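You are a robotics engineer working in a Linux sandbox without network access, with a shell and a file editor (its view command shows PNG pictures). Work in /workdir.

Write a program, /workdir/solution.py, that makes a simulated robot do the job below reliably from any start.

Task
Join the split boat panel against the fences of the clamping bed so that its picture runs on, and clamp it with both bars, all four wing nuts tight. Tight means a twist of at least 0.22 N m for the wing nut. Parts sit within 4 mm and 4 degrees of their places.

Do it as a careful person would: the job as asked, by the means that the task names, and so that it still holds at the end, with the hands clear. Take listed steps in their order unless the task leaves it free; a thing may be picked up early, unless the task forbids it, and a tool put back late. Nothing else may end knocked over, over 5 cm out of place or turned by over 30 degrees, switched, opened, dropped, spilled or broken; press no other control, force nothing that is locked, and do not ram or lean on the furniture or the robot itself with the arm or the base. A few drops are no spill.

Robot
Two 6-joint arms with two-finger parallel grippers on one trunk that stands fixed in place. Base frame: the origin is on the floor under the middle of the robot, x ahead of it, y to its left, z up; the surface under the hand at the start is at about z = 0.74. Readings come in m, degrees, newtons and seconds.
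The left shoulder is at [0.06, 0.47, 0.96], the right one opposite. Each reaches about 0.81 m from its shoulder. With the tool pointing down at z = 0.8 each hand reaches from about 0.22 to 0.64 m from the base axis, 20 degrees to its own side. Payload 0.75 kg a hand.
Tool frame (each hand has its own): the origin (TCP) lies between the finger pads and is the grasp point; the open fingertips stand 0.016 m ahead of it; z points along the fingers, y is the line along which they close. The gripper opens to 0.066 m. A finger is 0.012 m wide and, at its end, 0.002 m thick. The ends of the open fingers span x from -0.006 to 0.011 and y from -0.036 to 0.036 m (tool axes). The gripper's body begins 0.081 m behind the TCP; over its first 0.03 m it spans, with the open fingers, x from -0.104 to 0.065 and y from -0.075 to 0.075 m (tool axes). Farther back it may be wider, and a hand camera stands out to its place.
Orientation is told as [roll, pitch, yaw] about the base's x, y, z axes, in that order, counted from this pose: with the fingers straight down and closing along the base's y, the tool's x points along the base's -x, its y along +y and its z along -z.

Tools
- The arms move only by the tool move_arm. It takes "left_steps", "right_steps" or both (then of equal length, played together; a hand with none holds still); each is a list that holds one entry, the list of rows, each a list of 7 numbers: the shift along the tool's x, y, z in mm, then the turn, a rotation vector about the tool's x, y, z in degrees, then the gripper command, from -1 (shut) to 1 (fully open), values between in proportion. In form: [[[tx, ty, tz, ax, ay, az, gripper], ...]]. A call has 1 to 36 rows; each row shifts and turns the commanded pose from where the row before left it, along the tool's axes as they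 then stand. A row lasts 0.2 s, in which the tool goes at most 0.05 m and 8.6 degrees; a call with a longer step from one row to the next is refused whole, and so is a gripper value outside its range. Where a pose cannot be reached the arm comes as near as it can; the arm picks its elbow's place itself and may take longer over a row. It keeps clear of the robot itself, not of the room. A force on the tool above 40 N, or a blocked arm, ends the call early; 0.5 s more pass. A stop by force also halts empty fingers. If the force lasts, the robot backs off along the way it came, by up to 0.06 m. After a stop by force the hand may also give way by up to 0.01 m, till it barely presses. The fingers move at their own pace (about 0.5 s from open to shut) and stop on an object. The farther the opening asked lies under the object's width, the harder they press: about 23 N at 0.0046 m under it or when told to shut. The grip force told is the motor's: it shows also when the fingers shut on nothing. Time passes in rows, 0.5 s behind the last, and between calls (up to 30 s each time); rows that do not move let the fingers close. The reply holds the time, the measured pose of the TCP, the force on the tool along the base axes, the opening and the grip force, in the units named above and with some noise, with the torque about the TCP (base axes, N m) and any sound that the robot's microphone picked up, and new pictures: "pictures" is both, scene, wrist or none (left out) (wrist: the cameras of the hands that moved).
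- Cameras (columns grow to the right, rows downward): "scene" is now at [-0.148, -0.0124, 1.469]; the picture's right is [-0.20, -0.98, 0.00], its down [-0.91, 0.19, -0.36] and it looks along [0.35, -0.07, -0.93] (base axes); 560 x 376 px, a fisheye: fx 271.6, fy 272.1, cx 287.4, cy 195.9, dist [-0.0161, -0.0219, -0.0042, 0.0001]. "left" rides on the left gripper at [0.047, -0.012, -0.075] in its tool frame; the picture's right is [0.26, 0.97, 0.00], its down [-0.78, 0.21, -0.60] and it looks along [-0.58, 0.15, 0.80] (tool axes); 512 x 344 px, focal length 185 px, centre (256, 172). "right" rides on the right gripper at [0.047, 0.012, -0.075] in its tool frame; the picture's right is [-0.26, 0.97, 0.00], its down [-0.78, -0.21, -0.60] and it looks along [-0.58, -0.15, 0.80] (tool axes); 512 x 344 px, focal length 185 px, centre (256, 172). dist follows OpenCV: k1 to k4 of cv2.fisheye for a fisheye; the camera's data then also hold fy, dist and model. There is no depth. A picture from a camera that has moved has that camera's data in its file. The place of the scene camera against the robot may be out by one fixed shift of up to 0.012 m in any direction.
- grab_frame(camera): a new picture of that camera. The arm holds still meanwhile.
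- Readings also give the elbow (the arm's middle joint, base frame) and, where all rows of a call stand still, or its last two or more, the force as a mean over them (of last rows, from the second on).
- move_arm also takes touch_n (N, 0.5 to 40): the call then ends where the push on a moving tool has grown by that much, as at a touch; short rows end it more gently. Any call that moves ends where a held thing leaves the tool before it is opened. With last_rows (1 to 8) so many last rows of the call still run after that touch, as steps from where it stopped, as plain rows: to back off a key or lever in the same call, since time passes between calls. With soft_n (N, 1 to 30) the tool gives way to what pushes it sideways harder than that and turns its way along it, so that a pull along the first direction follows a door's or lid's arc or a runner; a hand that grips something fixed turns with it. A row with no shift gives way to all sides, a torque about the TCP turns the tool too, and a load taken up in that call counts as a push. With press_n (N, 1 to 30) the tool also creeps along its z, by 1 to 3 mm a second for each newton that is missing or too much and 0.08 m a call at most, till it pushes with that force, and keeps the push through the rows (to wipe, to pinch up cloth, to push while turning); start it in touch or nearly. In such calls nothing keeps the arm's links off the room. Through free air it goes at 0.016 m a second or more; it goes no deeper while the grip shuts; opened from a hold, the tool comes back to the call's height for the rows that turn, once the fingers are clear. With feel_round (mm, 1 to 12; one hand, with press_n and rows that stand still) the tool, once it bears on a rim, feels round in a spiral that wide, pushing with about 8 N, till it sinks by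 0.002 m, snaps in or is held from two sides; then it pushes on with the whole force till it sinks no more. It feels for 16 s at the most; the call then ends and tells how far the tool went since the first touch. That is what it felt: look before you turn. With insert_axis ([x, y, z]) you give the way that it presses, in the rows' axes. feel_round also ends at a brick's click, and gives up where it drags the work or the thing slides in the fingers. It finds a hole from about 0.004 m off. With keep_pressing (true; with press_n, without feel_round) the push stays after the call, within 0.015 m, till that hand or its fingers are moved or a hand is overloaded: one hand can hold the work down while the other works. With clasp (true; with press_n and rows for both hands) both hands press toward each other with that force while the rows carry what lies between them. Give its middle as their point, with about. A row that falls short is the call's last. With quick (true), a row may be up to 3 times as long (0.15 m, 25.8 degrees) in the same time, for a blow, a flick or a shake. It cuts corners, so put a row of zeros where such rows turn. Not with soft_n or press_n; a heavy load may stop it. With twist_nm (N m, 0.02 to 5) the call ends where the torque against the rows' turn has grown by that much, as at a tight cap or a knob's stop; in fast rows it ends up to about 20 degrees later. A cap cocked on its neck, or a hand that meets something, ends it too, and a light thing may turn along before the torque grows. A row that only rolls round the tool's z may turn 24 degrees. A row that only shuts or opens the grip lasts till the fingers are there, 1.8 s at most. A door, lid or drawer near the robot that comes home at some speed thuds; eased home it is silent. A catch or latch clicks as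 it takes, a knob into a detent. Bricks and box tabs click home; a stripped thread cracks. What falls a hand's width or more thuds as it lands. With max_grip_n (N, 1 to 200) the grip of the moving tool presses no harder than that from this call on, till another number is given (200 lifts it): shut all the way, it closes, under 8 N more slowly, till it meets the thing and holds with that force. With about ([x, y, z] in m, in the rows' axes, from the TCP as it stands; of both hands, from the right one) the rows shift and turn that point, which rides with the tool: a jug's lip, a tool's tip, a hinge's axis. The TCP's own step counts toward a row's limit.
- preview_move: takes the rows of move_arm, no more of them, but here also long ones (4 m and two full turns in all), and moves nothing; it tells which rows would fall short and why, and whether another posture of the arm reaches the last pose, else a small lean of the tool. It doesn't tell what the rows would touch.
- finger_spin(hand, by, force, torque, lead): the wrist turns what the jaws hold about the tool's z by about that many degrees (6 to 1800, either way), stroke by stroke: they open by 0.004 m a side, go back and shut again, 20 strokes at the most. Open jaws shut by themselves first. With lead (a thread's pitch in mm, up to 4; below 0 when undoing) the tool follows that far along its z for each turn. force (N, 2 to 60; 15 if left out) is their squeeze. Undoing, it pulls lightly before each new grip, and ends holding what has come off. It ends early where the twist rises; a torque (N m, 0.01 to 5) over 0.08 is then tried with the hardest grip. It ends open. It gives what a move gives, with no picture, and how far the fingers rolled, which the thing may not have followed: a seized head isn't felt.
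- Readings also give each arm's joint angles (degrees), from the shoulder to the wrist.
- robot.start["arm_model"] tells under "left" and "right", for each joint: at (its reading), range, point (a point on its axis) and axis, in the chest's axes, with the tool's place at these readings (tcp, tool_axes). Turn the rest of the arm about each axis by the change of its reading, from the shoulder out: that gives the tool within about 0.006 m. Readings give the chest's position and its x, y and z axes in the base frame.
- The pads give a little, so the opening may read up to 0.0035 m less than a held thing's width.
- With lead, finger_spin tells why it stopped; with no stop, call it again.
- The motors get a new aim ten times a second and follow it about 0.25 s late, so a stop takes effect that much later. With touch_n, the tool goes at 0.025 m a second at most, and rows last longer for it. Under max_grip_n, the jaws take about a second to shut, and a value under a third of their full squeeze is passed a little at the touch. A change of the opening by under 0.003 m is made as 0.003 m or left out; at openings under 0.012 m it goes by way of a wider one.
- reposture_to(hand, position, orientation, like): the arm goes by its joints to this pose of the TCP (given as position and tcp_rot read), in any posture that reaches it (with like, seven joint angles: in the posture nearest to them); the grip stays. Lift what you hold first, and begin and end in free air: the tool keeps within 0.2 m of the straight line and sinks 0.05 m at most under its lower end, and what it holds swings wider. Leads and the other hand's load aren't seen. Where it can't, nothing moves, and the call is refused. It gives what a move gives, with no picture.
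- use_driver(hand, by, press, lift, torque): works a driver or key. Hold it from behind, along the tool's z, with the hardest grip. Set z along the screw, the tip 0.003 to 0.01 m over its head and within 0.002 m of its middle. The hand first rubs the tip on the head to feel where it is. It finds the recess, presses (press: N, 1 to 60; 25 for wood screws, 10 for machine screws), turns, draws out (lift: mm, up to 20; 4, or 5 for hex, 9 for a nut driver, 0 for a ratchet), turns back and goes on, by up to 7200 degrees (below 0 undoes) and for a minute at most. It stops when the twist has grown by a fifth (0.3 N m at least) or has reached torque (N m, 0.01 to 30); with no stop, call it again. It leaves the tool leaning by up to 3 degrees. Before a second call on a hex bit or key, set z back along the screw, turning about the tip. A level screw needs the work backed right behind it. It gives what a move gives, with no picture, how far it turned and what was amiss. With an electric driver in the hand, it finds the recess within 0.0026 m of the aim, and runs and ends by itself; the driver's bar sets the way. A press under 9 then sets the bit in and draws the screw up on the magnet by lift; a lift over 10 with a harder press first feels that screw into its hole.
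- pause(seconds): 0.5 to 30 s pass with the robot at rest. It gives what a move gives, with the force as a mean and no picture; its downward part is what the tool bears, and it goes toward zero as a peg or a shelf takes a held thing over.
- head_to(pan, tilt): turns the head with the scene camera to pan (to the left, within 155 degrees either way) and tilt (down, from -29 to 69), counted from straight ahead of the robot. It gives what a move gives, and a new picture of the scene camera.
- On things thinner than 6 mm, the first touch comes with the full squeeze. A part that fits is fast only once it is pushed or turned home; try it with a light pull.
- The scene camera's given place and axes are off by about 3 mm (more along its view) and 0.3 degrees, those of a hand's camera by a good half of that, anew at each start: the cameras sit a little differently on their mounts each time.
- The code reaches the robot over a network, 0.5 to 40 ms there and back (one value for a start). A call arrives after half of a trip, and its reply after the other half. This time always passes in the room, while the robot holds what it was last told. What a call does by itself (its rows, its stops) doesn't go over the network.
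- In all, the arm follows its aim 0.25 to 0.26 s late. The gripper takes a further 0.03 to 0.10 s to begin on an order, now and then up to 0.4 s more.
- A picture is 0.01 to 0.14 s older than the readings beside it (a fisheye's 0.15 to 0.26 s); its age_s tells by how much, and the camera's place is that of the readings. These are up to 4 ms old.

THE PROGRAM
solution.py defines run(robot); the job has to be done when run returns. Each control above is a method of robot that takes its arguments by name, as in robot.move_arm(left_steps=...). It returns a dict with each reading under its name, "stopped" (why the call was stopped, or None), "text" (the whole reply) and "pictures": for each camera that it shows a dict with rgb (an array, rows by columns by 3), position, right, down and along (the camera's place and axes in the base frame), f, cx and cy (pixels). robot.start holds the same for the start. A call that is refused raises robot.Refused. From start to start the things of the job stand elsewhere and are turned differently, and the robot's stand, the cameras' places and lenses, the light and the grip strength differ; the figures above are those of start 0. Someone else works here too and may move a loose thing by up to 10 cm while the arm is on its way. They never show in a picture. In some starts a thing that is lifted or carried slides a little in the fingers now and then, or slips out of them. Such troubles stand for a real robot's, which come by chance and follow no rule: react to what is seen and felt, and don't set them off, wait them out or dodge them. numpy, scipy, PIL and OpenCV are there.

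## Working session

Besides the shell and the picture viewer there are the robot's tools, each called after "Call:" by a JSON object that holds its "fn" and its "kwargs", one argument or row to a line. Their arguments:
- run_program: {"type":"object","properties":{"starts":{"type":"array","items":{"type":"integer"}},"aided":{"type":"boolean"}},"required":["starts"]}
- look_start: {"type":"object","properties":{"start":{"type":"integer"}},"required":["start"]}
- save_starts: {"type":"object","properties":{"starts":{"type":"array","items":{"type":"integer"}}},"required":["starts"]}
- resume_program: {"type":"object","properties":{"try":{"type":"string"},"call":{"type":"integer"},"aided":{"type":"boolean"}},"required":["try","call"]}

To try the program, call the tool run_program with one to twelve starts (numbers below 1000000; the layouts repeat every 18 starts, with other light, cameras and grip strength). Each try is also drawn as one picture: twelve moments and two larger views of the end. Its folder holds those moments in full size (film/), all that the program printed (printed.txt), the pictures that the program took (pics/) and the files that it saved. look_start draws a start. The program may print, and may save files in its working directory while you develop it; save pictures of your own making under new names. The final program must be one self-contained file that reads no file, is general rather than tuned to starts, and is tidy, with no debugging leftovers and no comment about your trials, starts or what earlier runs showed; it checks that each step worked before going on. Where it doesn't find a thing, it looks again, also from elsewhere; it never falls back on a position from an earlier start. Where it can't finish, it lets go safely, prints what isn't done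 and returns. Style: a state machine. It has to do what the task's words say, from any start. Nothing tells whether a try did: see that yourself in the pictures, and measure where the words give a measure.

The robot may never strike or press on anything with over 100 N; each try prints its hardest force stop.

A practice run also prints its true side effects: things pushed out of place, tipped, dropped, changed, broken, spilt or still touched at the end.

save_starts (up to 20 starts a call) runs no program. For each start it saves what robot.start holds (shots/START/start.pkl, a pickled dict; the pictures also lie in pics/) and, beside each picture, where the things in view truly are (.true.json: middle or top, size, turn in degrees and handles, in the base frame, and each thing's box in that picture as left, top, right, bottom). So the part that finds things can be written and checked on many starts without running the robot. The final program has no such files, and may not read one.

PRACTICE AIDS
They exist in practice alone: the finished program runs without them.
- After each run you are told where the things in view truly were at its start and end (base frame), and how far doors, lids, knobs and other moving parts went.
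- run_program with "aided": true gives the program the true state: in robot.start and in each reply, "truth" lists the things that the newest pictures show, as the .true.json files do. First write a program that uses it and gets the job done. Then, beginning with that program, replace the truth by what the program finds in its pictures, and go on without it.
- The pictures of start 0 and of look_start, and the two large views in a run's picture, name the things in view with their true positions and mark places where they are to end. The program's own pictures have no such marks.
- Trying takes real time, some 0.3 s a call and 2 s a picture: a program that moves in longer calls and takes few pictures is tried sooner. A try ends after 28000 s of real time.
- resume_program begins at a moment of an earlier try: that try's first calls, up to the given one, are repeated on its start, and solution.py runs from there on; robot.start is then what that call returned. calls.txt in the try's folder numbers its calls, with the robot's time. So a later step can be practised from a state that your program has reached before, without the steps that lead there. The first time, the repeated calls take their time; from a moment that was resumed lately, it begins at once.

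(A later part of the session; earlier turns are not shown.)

```bash
cd /workdir; wc -l src/*.py; cat src/00_head.py src/10_solids.py src/20_things.py src/40_arm.py
```

```text
   115 src/00_head.py
   125 src/10_solids.py
   142 src/20_things.py
   170 src/30_vision.py
    60 src/32_search.py
   156 src/34_find.py
   287 src/40_arm.py
   212 src/50_cell.py
   136 src/55_keep.py
   161 src/60_plan.py
   127 src/65_hands.py
   201 src/70_clamp.py
   252 src/90_job.py
  2144 total
"""Join the split boat panel on the clamping bed and clamp it with two bars and four wing nuts.

The program is a state machine (class Job).  Beneath it lie models of the things, a fit of those
models to camera pictures, and a layer that plans and plays moves of the two soft arms.
Poses are 4 x 4 matrices in the bed's frame, in metres; the drawings of the things are in mm.
"""
import functools
import itertools
from dataclasses import dataclass, field

import cv2
import numpy as np
from scipy.optimize import least_squares, linprog
from scipy.spatial.transform import Rotation

MM = 0.001
DEG = np.pi / 180
X, Y, Z = np.eye(3)
ORIGIN = np.eye(4)


# ------------------------------------------------------------------------------------ geometry

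def shift(x=0.0, y=0.0, z=0.0):
    """The pose that shifts.  Like turn and level, it makes a table of poses from a table of numbers."""
    pose = np.zeros(np.broadcast(x, y, z).shape + (4, 4)) + ORIGIN
    pose[..., 0, 3], pose[..., 1, 3], pose[..., 2, 3] = x, y, z
    return pose


def turn(axis, angle):
    """The pose that turns about the x, y or z axis (0, 1, 2)."""
    i, j = (axis + 1) % 3, (axis + 2) % 3
    pose = np.zeros(np.shape(angle) + (4, 4)) + ORIGIN
    pose[..., i, i] = pose[..., j, j] = np.cos(angle)
    pose[..., j, i] = np.sin(angle)
    pose[..., i, j] = -pose[..., j, i]
    return pose


def level(x, y, z, yaw):
    return shift(x, y, z) @ turn(2, yaw)


def to_pose(six):
    """The pose of a shift and a rotation vector."""
    pose = shift(*six[:3])
    pose[:3, :3] = cv2.Rodrigues(np.array(six[3:], float))[0]
    return pose


def to_six(pose):
    return np.r_[pose[:3, 3], Rotation.from_matrix(pose[:3, :3]).as_rotvec()]


def inverse(pose):
    back = np.eye(4)
    back[:3, :3] = pose[:3, :3].T
    back[:3, 3] = -pose[:3, :3].T @ pose[:3, 3]
    return back


def carry(pose, points):
    return np.asarray(points) @ pose[:3, :3].T + pose[:3, 3]


def frame(axes, origin):
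    """The pose with the given (nearly orthogonal) axes and origin."""
    u, _, v = np.linalg.svd(np.array(axes, float).T)
    pose = shift(*origin)
    pose[:3, :3] = u @ v
    return pose


def apart(a, b):
    """Distance and angle between two poses."""
    cosine = (np.sum(a[:3, :3] * b[:3, :3]) - 1) / 2
    return np.linalg.norm(a[:3, 3] - b[:3, 3]), np.arccos(np.clip(cosine, -1, 1))


def blend(a, b, part):
    return a @ to_pose(to_six(inverse(a) @ b) * part)


def unit(vectors):
    return vectors / (np.linalg.norm(vectors, axis=-1, keepdims=True) + 1e-12)


def wrap(angle, period=2 * np.pi):
    return (angle + period / 2) % period - period / 2


def heading(vector):
    return np.arctan2(vector[..., 1], vector[..., 0])


def lean_of(pose):
    """The angle between a pose's z axis and the vertical, up or down."""
    return np.arccos(np.minimum(np.abs(pose[..., 2, 2]), 1))


def every(*choices):
    """All combinations of the choices, one row of numbers for each list."""
    return np.array(list(itertools.product(*choices)), float).T


def box(x0, x1, y0, y1):
    return [(x0, y0), (x1, y0), (x1, y1), (x0, y1)]


def ring(x, y, radius, corners=16):
    angles = np.arange(corners) * 2 * np.pi / corners
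    return np.c_[x + radius * np.cos(angles), y + radius * np.sin(angles)]


# -------------------------------------------------------------------------------------- solids

PLAIN_CUES = np.array([[1, 0, 0], [0, 1, 1.8], [0, 0, 1]], np.float32)


def slab(outline, low, high, upper=None):
    """The corners of a body between two levels, from outlines in mm."""
    return [np.c_[shape, np.full(len(shape), z)] * MM
            for shape, z in ((outline, low), (outline if upper is None else upper, high))]


class Solid:
    """A convex body between two rings of corners.  `paint` may colour its two end faces."""

    def __init__(self, rings, top=(0, 0, 0), side=(0, 0, 0), smooth=False, paint=None):
        self.rings = lower, upper = np.array(rings)
        self.corners = np.r_[lower, upper]
        self.middle = self.corners.mean(0)
        self.radius = np.linalg.norm(self.corners - self.middle, axis=1).max()
        lower_next, upper_next = np.roll(self.rings, -1, 1)
        normals = np.r_[np.cross(upper_next - lower, upper - lower_next),
                        [np.cross(upper, upper_next).sum(0), np.cross(lower_next, lower).sum(0)]]
        self.normals = unit(normals) * np.sign(normals[-2] @ (upper[0] - self.middle))
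        self.offsets = (self.corners @ self.normals.T).max(0)
        self.top, self.side, self.paint = np.array(top, float), np.array(side, float), paint
        self.edges, count = [], len(lower)
        for i in range(count):
            j = (i + 1) % count
            self.edges += [(upper[i], upper[j], self.normals[[i, count]], False),
                           (lower[i], lower[j], self.normals[[i, count + 1]], False),
                           (lower[j], upper[j], self.normals[[i, j]], smooth)]

    def hit(self, origin, rays):
        """Distance along each ray (inf where it misses) and the face that it enters by."""
        slope = rays @ self.normals.T
        reach = (self.offsets - self.normals @ origin) / np.where(slope == 0, 1e-12, slope)
        entry = np.where(slope < 0, reach, 0)
        near = entry.max(1)
        met = (near > 0) & (near < np.where(slope < 0, np.inf, reach).min(1))
        return np.where(met, near, np.inf), entry.argmax(1)

    def gap(self, points):
        """A lower bound of each point's distance from the solid; negative inside."""
        return (points @ self.normals.T - self.offsets).max(-1)

    def skin(self, spacing):
        """Points spread over the surface."""
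        def between(a, b):
            return np.linspace(a, b, 2 + int(np.linalg.norm(b - a, axis=-1).max() / spacing))

        lower, upper = self.rings
        loops = [*between(lower, upper), *between(lower, lower.mean(0))[1:], *between(upper, upper.mean(0))[1:]]
        points = np.concatenate([between(a, b) for loop in loops for a, b in zip(loop, np.roll(loop, -1, 0))])
        points = np.r_[self.corners, points]
        return points[np.unique(np.round(points / (0.7 * spacing)), axis=0, return_index=True)[1]]


class Model:
    """A rigid thing: convex solids, and points along its edges and its painted lines.

    `cues` mixes the three tones into the channels in which the thing's edges are looked for.
    A shiny thing may show brighter or darker than what lies behind it.
    """

    def __init__(self, solids, lines=(), spacing=1.0, mesh=6.0, cues=PLAIN_CUES, shiny=False):
        self.solids, self.mesh, self.cues, self.shiny = solids, mesh, cues, shiny
        edges = [edge for solid in solids for edge in solid.edges]
        for line, z, normal in lines:
            corners = np.c_[line, np.full(len(line), z)] * MM
            edges += [(a, b, np.array([normal, normal]), False) for a, b in zip(corners, corners[1:])]
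        counts = [max(1, round(np.linalg.norm(b - a) / (spacing * MM))) for a, b, _, _ in edges]
        parts = np.concatenate([(np.arange(n) + 0.5) / n for n in counts])[:, None]
        start, end, self.faces, self.smooth = (np.repeat(np.array(c), counts, 0) for c in zip(*edges))
        self.points = start + (end - start) * parts
        self.tangents = unit(end - start)
        self.steps = np.linalg.norm(end - start, axis=1) / np.repeat(counts, counts)
        self.ranks = np.arange(len(parts)) * 0.618034 % 1
        self.corners = np.concatenate([solid.corners for solid in solids])
        self.low, self.high = self.corners.min(0), self.corners.max(0)

    def skin(self):
        return np.concatenate([solid.skin(self.mesh * MM) for solid in self.solids])

    def gap(self, points):
        return np.min([solid.gap(points) for solid in self.solids], 0)


def clearance(points, placed, enough=30 * MM):
    """How near points come to a list of (model, pose); gaps over `enough` are not told apart."""
    least = enough
    for model, pose in placed:
        local = carry(inverse(pose), points)
        local = local[((local > model.low - least) & (local < model.high + least)).all(1)]
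        if len(local):
            least = min(least, model.gap(local).min())
    return least


def cast(placed, origin, rays):
    """Follow unit rays into a list of (model, pose): distance, colour and which one each meets."""
    depth = np.full(len(rays), np.inf)
    colour = np.tile(np.array(TABLE_WOOD, float), (len(rays), 1))
    which = np.full(len(rays), -1)
    for number, (model, pose) in enumerate(placed):
        start, local = carry(inverse(pose), origin), rays @ pose[:3, :3]
        for solid in model.solids:
            toward = solid.middle - start
            least = np.sum(toward ** 2) - solid.radius ** 2
            tried = np.flatnonzero(local @ toward > (np.sqrt(least) if least > 0 else -np.inf))
            if not len(tried):
                continue
            reach, face = solid.hit(start, local[tried])
            nearer = reach < depth[tried]
            met, reach, face = tried[nearer], reach[nearer], face[nearer]
            depth[met], which[met] = reach, number
            light = np.clip(solid.normals @ pose[2, :3], 0, 1)[face, None]
            colour[met] = solid.side + (solid.top - solid.side) * light
            ends = face >= len(solid.normals) - 2
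            if solid.paint and ends.any():
                spots = (start + local[met[ends]] * reach[ends, None]) / MM
                colour[met[ends]] = solid.paint(spots, colour[met[ends]])
    return depth, colour, which


# -------------------------------------------------------------------------------------- things
# The bed's frame lies under its middle, on the work board; x points away from the robot.
# Every loose thing has its frame at its middle, a wing nut at the middle of its bearing face.

TABLE_WOOD, TABLE_GREEN = (146, 107, 64), (78, 82, 69)
BOARD_GREY = (112, 100, 84)
BED_WOOD, BED_SIDE = (180, 132, 85), (85, 58, 32)
DARK_WOOD, DARK_SIDE = (112, 76, 58), (48, 30, 20)
BAR_WOOD, HOLE_BLACK = (110, 89, 82), (22, 15, 12)
BLOCK_WOOD, BLOCK_SIDE = (185, 155, 105), (90, 72, 45)
STEEL = (105, 88, 72)
BRASS, BRASS_SIDE, BRASS_HOLE = (220, 170, 68), (105, 76, 26), (45, 32, 10)
SKY, SEA, HULL = (192, 147, 77), (86, 122, 156), (158, 90, 63)
SAIL_RED, SAIL_WHITE, LEAF = (187, 71, 50), (195, 190, 178), (120, 122, 62)
BORDER, CUT_FACE = (154, 74, 59), (82, 66, 38)

BOARD_DROP = 12          # the work board's thickness
BED_TOP, FENCE_TOP, STUD_TOP = 20, 27, 69
NEAR, FAR = -55, 55      # the bars' places
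STUDS = [(x, y) for x in (NEAR, FAR) for y in (115, -115)]
THICK = 20               # pieces and bars
BAR_WIDTH, BAR_LENGTH, HOLE_RADIUS = 26, 266, 4.8

# The panel as it lies against the fences: the cuts' y at its near and far ends, and its picture.
PIECE_NAMES = ('sun piece', 'red sail piece', 'white sail piece', 'sprig piece')
CUTS = [(84.8, 84.8), (37.3, 51), (5.5, -3.5), (-44, -35.5), (-82, -82)]
PANEL_X = 1.2
PICTURE = [
    (SEA, [(-26, 86), (-21, 45), (-18.5, 35), (-26, 4), (-28, -3), (-33, -52), (-29, -86), (-96, -86), (-96, 86)]),
    (HULL, [(-25, 63), (-25, 43), (-30, 2), (-20, -41), (-15.5, -63), (-50, -38), (-50, 41)]),
    (SAIL_RED, [(-12, 59), (-14.5, 6.5), (59, 6)]),
    (SAIL_WHITE, [(-14.5, -3.5), (71, -3.5), (-5, -55.5)]),
    (BORDER, box(89.6, 93.3, -80.4, 83)), (BORDER, box(-93.3, -89.6, -80.4, 83)),
    (BORDER, box(-93, 93, 79.3, 83)), (BORDER, box(-93, 93, -80.4, -76.7)),
    (SAIL_RED, ring(68, 63, 12.5)),
    (LEAF, [(86, -40), (86, -52), (44, -76), (36, -70), (38, -62), (68, -43)]),
]


def paint_panel(grain=4):
    """A function that gives the picture's colour at points of the panel."""
    canvas = np.full((200 * grain, 200 * grain, 3), SKY, np.uint8)
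    for colour, outline in PICTURE:
        corners = (np.array(outline, float)[:, ::-1] + 100) * grain - 0.5
        cv2.fillPoly(canvas, [np.round(corners * 16).astype(np.int32)], colour, shift=4)
    return lambda x, y: canvas[((x + 100) * grain).astype(int), ((y + 100) * grain).astype(int)]


def make_piece(left, right, picture=paint_panel()):
    """The model of the strip between two cuts, and its place on the bed."""
    middle = (sum(left) + sum(right)) / 4
    outline = np.array([(-95, left[0]), (-95, right[0]), (95, right[1]), (95, left[1])]) - (0, middle)

    def paint(spots, colour):
        return np.where(spots[:, 2:] > 0, picture(spots[:, 0], spots[:, 1] + middle), colour)

    solid = Solid(slab(outline, -THICK / 2, THICK / 2), (165, 135, 80), CUT_FACE, paint=paint)
    lines = []
    for _, shape in PICTURE[:-2]:
        for a, b in zip(shape, np.roll(shape, -1, 0)):
            line = np.linspace(a, b, 2 + int(np.linalg.norm(b - a))) - (0, middle)
            line = line[solid.gap(np.c_[line, np.zeros(len(line))] * MM) < -2 * MM]
            if len(line) > 1:
                lines.append((line[[0, -1]], THICK / 2, Z))
    return Model([solid], lines), shift(PANEL_X * MM, middle * MM, (BED_TOP + THICK / 2) * MM)


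def make_bar():
    def paint(spots, colour):
        return np.where(np.hypot(np.abs(spots[:, :1]) - 115, spots[:, 1:2]) < HOLE_RADIUS, HOLE_BLACK, colour)

    outline = box(-BAR_LENGTH / 2, BAR_LENGTH / 2, -BAR_WIDTH / 2, BAR_WIDTH / 2)
    rims = [(ring(x, 0, HOLE_RADIUS, 24)[np.arange(25) % 24], side * THICK / 2, side * Z)
            for x in (-115, 115) for side in (-1, 1)]
    return Model([Solid(slab(outline, -THICK / 2, THICK / 2), BAR_WOOD, DARK_SIDE, paint=paint)], rims,
                 cues=np.diag(np.float32([0.6, 1, 1])))


def make_nut():
    def paint(spots, colour):
        return np.where(np.hypot(spots[:, :1], spots[:, 1:2]) < 4, BRASS_HOLE, colour)

    wing = np.array([(8, 1.6), (13, 3.2), (21, 12.4), (21, 24), (14, 24), (7.4, 12)])
    solids = [Solid(slab(ring(0, 0, 9.3, 20), 0, 11), BRASS, BRASS_SIDE, smooth=True, paint=paint)]
    solids += [Solid(carry(turn(0, np.pi / 2), slab(wing * (side, 1), -2.1, 2.1)), BRASS, BRASS_SIDE)
               for side in (-1, 1)]
    rims = [(ring(0, 0, 4, 16)[np.arange(17) % 16], z, normal) for z, normal in ((0, -Z), (11, Z))]
    return Model(solids, rims, spacing=0.5, mesh=4, cues=np.diag(np.float32([0.5, 0, 1.3])), shiny=True)


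def make_bed():
    solids = [Solid(slab(box(-110, 110, -135, 135), 0, BED_TOP), BED_WOOD, BED_SIDE),
              Solid(slab(box(-100, 96.4, 85.2, 97.2), BED_TOP, FENCE_TOP), DARK_WOOD, DARK_SIDE),
              Solid(slab(box(96.4, 108.6, -104.4, 97.2), BED_TOP, FENCE_TOP), DARK_WOOD, DARK_SIDE)]
    solids += [Solid(slab(ring(x, y, 3.9, 12), BED_TOP, STUD_TOP), STEEL, STEEL, smooth=True) for x, y in STUDS]
    return Model(solids, spacing=2)
< truncated lines 352-384 >
...OP, 130, box(-70, 220, 470, 620)))], spacing=500)


PIECES = {name: make_piece(*cuts) for name, cuts in zip(PIECE_NAMES, zip(CUTS, CUTS[1:]))}
BAR, NUT, BED, BOARD = make_bar(), make_nut(), make_bed(), make_board()
BENCH = Model(BED.solids + BOARD.solids, spacing=2)
FINGERS, PALM = {side: make_finger(side) for side in (-1, 1)}, make_palm()
NUT_MIDDLE = np.array([0, 0, 9.5]) * MM
FOREARM = Model([Solid(slab(box(-35, 35, -35, 35), 0, 300))], spacing=50, mesh=25)
TABLE = Model([Solid(slab(box(-900, 900, -900, 900), -99, -BOARD_DROP))], spacing=500)
SURROUNDS = make_surrounds()
UNSEEN = Model([Solid(slab(box(-260, 220, -520, 520), 0, 75))], spacing=500)     # room for parts not yet found


# ---------------------------------------------------------------------------------------- arms

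DOWN = turn(1, np.pi)
SLACK = np.array([0.12, 1.05, 0.3, 0.1, 0.12, 0.08]) * DEG     # half of each joint's dead band
OFFSET_DOUBT = np.array([1.2, 0.7, 0.7, 2.5, 2.5, 3.0]) * DEG
MOUNT_DOUBT = np.r_[[2 * MM] * 3, [0.15 * DEG] * 3]
FULL_OPENING = 0.066
PAD = np.array([4, 0, 11]) * MM      # where the fingers grip, in the tool's frame


class Trouble(Exception):
    """A step did not go as planned."""


def aim(point, azimuth, lean, roll=0.0):
    """The tool at a point, its fingers leaning from straight down toward an azimuth."""
    return level(*point, azimuth) @ turn(1, np.pi - lean) @ turn(2, roll)


class Linkage:
    """The kinematics of one arm, taken from the robot's own description."""

    def __init__(self, start, side):
        model = start['arm_model'][side]
        points, axes, at = np.array(model['point']), np.array(model['axis']), np.array(model['at']) * DEG
        used = [0, 1, 3, 4, 5, 6]
        self.low, self.high = np.array(model['range'])[used].T * DEG
        self.low[2], self.low[4] = 22 * DEG, 9 * DEG
        self.sense = np.sign(axes[0, 2])
        self.shoulder = points[1] + start['chest position']
        upper = points[3] - points[1]
        self.upper, self.fore = np.linalg.norm(upper), np.linalg.norm(points[5] - points[3])
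        self.hand = np.linalg.norm(model['tcp'] - points[5])
        self.crank = np.arctan2(upper @ np.cross(axes[1], Z), upper[2]) - at[1]

    def elbow(self, q):
        upper = level(*self.shoulder, self.sense * q[0]) @ turn(1, q[1] + self.crank)
        return upper @ shift(z=self.upper) @ turn(1, q[2] - self.crank)

    def forward(self, q):
        wrist = self.elbow(q) @ shift(z=self.fore) @ turn(2, self.sense * q[3]) @ turn(1, q[4])
        return wrist @ turn(2, self.sense * q[5]) @ shift(z=self.hand)

    def backward(self, pose):
        """The joint angles of a pose or of a table of poses, elbow up; NaN out of reach."""
        wrist = pose[..., :3, 3] - pose[..., :3, 2] * self.hand - self.shoulder
        cosine = (np.sum(wrist ** 2, -1) - self.upper ** 2 - self.fore ** 2) / (2 * self.upper * self.fore)
        bend, azimuth = np.arccos(np.where(np.abs(cosine) < 1, cosine, np.nan)), heading(wrist)
        slope = np.arctan2(np.hypot(wrist[..., 0], wrist[..., 1]), wrist[..., 2]) \
            - np.arctan2(self.fore * np.sin(bend), self.upper + self.fore * cosine)
        rest = turn(1, -slope - bend) @ turn(2, -azimuth) @ pose
        return np.stack([self.sense * azimuth, slope - self.crank, bend + self.crank,
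                         self.sense * heading(rest[..., 2]), np.arccos(np.clip(rest[..., 2, 2], -1, 1)),
                         self.sense * np.arctan2(rest[..., 2, 1], -rest[..., 2, 0])], -1)


class Arm:
    """One arm.  Poses are true ones: the readings mended by the calibration."""

    def __init__(self, robot, side):
        self.robot, self.side = robot, side
        self.linkage = Linkage(robot.start, side)
        self.base, self.offsets, self.mount = np.eye(4), np.zeros(6), np.zeros(6)
        self.take(robot.start)
        self.camera = inverse(self.read) @ View(robot.start['pictures'][side]).pose
        self.opening, self.load, self.tint = FULL_OPENING, None, np.zeros(3)
        self.restart()

    def take(self, reply):
        side = self.side
        self.read = shift(*reply[side + '_position'])
        self.read[:3, :3] = Rotation.from_euler('xyz', reply[side + '_tcp_rot'], degrees=True).as_matrix()
        self.read = self.read @ DOWN
        self.q = np.array(reply[side + '_joint angles'])[[0, 1, 3, 4, 5, 6]] * DEG
        self.width, self.squeeze = reply[side + '_width'], reply[side + '_finger_force']
        self.force, self.moment = (np.array(reply[side + name]) for name in ('_contact_force', '_moment'))
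        exact = self.linkage.backward(self.read)
        if np.abs(exact - self.q).max() < 1 * DEG:
            self.q = exact

    def restart(self):
        """The command begins anew from where the arm is."""
        self.command, self.slack, self.bias = self.q.copy(), np.zeros(6), np.zeros(6)

    def mend(self, q, offsets):
        return self.linkage.forward(q + offsets) @ inverse(self.linkage.forward(q))

    @property
    def pose(self):
        return self.base @ self.mend(self.q, self.offsets) @ self.read

    @property
    def shoulder(self):
        return carry(self.base, self.linkage.shoulder)

    def reach(self, pose):
        """The joint readings at which the tool has a pose, and how far they keep inside their ranges."""
        q = wrap(self.linkage.backward(inverse(self.base) @ pose) - self.offsets)
        spare = np.minimum(q - self.linkage.low, self.linkage.high - q) * (1, 2, 1, 1, 1, 1)
        return q, np.nan_to_num(spare.min(-1), nan=-1)

    def joints(self, pose, margin=3 * DEG):
        q, spare = self.reach(pose)
        return q if spare > margin else None

    def strain(self, poses):
        """How awkward each pose is for the arm; infinite where it is out of reach."""
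        q, spare = self.reach(poses)
        cost = (lean_of(poses) / (45 * DEG)) ** 2 + 0.3 * (q[..., 3] / (60 * DEG)) ** 2 + 0.1 * (q[..., 5] / np.pi) ** 2
        cost += (np.maximum(55 * DEG - q[..., 2], 0) / (25 * DEG)) ** 2 + np.maximum(1 - spare / (15 * DEG), 0) ** 2
        return np.where(spare > 5 * DEG, cost, np.inf)

    def tool(self, q):
        return self.base @ self.linkage.forward(q + self.offsets)

    def eye(self, pose):
        """The hand camera's pose when the tool has that one."""
        return pose @ self.camera @ to_pose(self.mount)

    def parts(self, q, opening=None):
        """The arm's far end as a list of (model, pose)."""
        tool, half = self.tool(q), (self.width if opening is None else opening) / 2
        return [*((model, tool @ shift(y=side * half)) for side, model in FINGERS.items()),
                (PALM, tool), (FOREARM, self.base @ self.linkage.elbow(q + self.offsets))]

    def room(self, q, obstacles, opening=None, load=None):
        """The clearance of the arm and of a load, (model, pose in the tool), at those joint angles."""
        parts = self.parts(q, opening) + ([(load[0], self.tool(q) @ load[1])] if load else [])
        return clearance(np.concatenate([carry(pose, model.skin) for model, pose in parts]), obstacles)

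    def line(self, goal, start=None, step=10 * MM):
        """Joint angles along the straight way to a pose."""
        start = self.pose if start is None else start
        distance, angle = apart(start, goal)
        count = int(max(distance / step, angle / (5 * DEG))) + 1
        way = []
        for part in np.arange(1, count + 1) / count:
            pose = blend(start, goal, part)
            pose[:3, 3] = start[:3, 3] + (goal[:3, 3] - start[:3, 3]) * part
            way.append(self.joints(pose, margin=0.0))
        if any(q is None for q in way) or np.abs(np.diff(way, axis=0)).max(initial=0) > 45 * DEG:
            raise Trouble(f'the {self.side} arm cannot go that way')
        return way

    def pace(self, way, speed, spin):
        """Spread a way of joint angles over rows."""
        way = [self.q, *way]
        fine = [self.q]
        for a, b in zip(way, way[1:]):
            count = int(np.abs(b - a).max() / (2 * DEG)) + 1
            fine += [a + (b - a) * part for part in np.arange(1, count + 1) / count]
        poses = [self.linkage.forward(q) for q in fine]
        rows = np.cumsum([0] + [np.max(np.divide(apart(a, b), (speed, spin))) + 1e-9
                                for a, b in zip(poses, poses[1:])])
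        times = np.linspace(0, rows[-1], int(rows[-1]) + 2)[1:]
        return np.transpose([np.interp(times, rows, column) for column in np.transpose(fine)])

    def play(self, way, speed=40 * MM, spin=8 * DEG, rest=0, touching=False, **options):
        """Follow a way of joint angles, taking up each joint's dead band where it turns round."""
        began, expected, commands = self.q, self.q, [self.command]
        for q in self.pace(way, speed, spin):
            moves = np.abs(q - expected) > 0.03 * DEG
            self.slack = np.where(moves, np.sign(q - expected) * SLACK, self.slack)
            expected = np.where(moves, q, expected)
            commands.append(np.where(moves, q + self.bias + self.slack, commands[-1]))
        reply = self.send(commands + commands[-1:] * rest, **options)
        if not touching and not reply['stopped']:
            lead = self.command - self.q
            moved = np.abs(self.q - began) > np.minimum(SLACK, 0.3 * DEG)
            self.bias = np.where(moved, lead - self.slack, np.clip(self.bias, lead - SLACK, lead + SLACK))
        return reply

    def send(self, commands, **options):
        """Play commanded joint angles as rows."""
        grip = float(np.clip(2 * self.opening / FULL_OPENING - 1, -1, 1))
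        rows, poses = [], [self.linkage.forward(q) for q in commands]
        for a, b in zip(poses, poses[1:]):
            step = to_six(inverse(a) @ b)
            turning = np.linalg.norm(step[3:]) / (8.5 * DEG)
            if np.linalg.norm(step[:5]) < 1e-6:
                step[:5], turning = 0, abs(step[5]) / (23.5 * DEG)
            count = int(max(np.linalg.norm(step[:3]) / 0.049, turning)) + 1
            for k in range(count):
                part = to_pose(np.r_[0, 0, 0, step[3:] * k / count])[:3, :3].T @ step[:3]
                rows.append([*(part / count / MM).tolist(), *(step[3:] / count / DEG).tolist(), grip])
        for first in range(0, len(rows), 36):
            reply = self.robot.move_arm(**{self.side + '_steps': [rows[first:first + 36]]}, **options)
            self.take(reply)
            if reply['stopped']:
                self.restart()
                return reply
        self.command = commands[-1]
        return reply

    def slide(self, goal, speed=20 * MM, **options):
        """Go straight to a pose."""
        reply = self.play(self.line(goal), speed, **options)
        if reply['stopped']:
            raise Trouble(f'the {self.side} arm was stopped: {reply["stopped"]}')

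    def settle(self, goal, within=1.5 * MM, tries=3):
        """Creep up to a pose until the readings agree with it."""
        for _ in range(tries):
            distance, angle = apart(self.pose, goal)
            if distance < within and angle < 1 * DEG:
                return
            self.slide(goal, 12 * MM, rest=1)
        if apart(self.pose, goal)[0] > 7 * MM:
            raise Trouble(f'the {self.side} hand is held up')

    def haul(self, goal):
        """Drag what the fingers hold toward a pose, the command running ahead as far as it must; then ease off."""
        way = self.line(goal, step=15 * MM)
        for q in way + way[-1:] * 4:
            if apart(self.pose, goal)[0] > 5 * MM:
                if self.send(np.linspace(self.command, self.command + q - self.q, 4))['stopped']:
                    break
        self.ease(4)

    def ease(self, rows=1):
        """Take the command to the middle of the dead bands, so that the arm stays put when it is shaken."""
        self.send(np.linspace(self.command, self.q + self.bias, rows + 1))
        self.slack = np.zeros(6)

    def finely(self, goal, point):
        """Joint angles that put a point of the tool where a pose has it, by wrist and shoulder alone."""
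        free = np.eye(6)[[1, 3, 4, 5]]

        def error(change):
            tool = self.tool(self.q + change @ free)
            return np.r_[carry(tool, point) - carry(goal, point), 0.1 * to_six(tool @ inverse(goal))[5]]

        guess = free @ (self.reach(goal)[0] - self.q)
        return self.q + least_squares(error, np.nan_to_num(guess), method='lm').x @ free

    def take_aim(self, goal, point, within=0.2 * MM, tries=4):
        """Turn the wrist so that lowering the shoulder will bring a point of the tool to its place."""
        for _ in range(tries):
            q = self.finely(goal, point)
            if np.abs(q - self.q)[3:].max() < within / self.linkage.hand:
                return
            self.play([np.r_[self.q[:3], q[3:]]], 4 * MM, rest=1)

    def dip(self, point, height, speed=3 * MM, touching=True):
        """Bring a point of the tool toward a height by the shoulder alone; the height that it gets to."""
        here = carry(self.pose, point)
        q = self.q + np.eye(6)[1] * (here[2] - height) / np.linalg.norm((here - self.shoulder)[:2])
        self.play([q], speed, rest=1, touching=touching)
        return carry(self.pose, point)[2]

    def roll(self, angle, pace=23 * DEG, rest=0, **options):
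        """Turn the hand about its fingers by the last joint alone; above 0 is clockwise from above."""
        parts = np.r_[np.linspace(0, 1, 2 + int(abs(angle) / pace)), np.ones(rest)]
        return self.send(self.command + np.outer(parts, np.eye(6)[5]) * self.linkage.sense * angle, **options)

    @property
    def rolled(self):
        return self.linkage.sense * self.q[5]

    @property
    def twist(self):
        """The torque against a clockwise roll."""
        return -self.moment @ self.read[:3, 2]

    def grip(self, opening, rest=1, **options):
        self.opening = opening
        return self.send([self.command] * (1 + rest), **options)

    def look(self, in_the_way):
        """A picture of the hand's camera, with the fingers and these other parts masked."""
        view = View(self.robot.grab_frame(camera=self.side)['pictures'][self.side])
        view.read, view.q = view.pose, self.q
        view.pose = self.base @ self.camera_pose(view, self.offsets, self.mount)
        covered = np.zeros(view.free.shape, np.uint8)
        for model, pose in self.parts(self.q)[:2] + in_the_way:
            for solid in model.solids:
                corners = carry(inverse(view.pose) @ pose, solid.corners)
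                if corners[:, 2].min() > 5 * MM:
                    outline = np.clip(view.pixels(corners), -9999, 9999).astype(np.int32)
                    cv2.fillConvexPoly(covered, cv2.convexHull(outline), 1)
        view.free = cv2.dilate(covered, np.ones((7, 7), np.uint8)) == 0
        return view

    def camera_pose(self, view, offsets, mount):
        return self.mend(view.q, offsets) @ view.read @ to_pose(mount)
```

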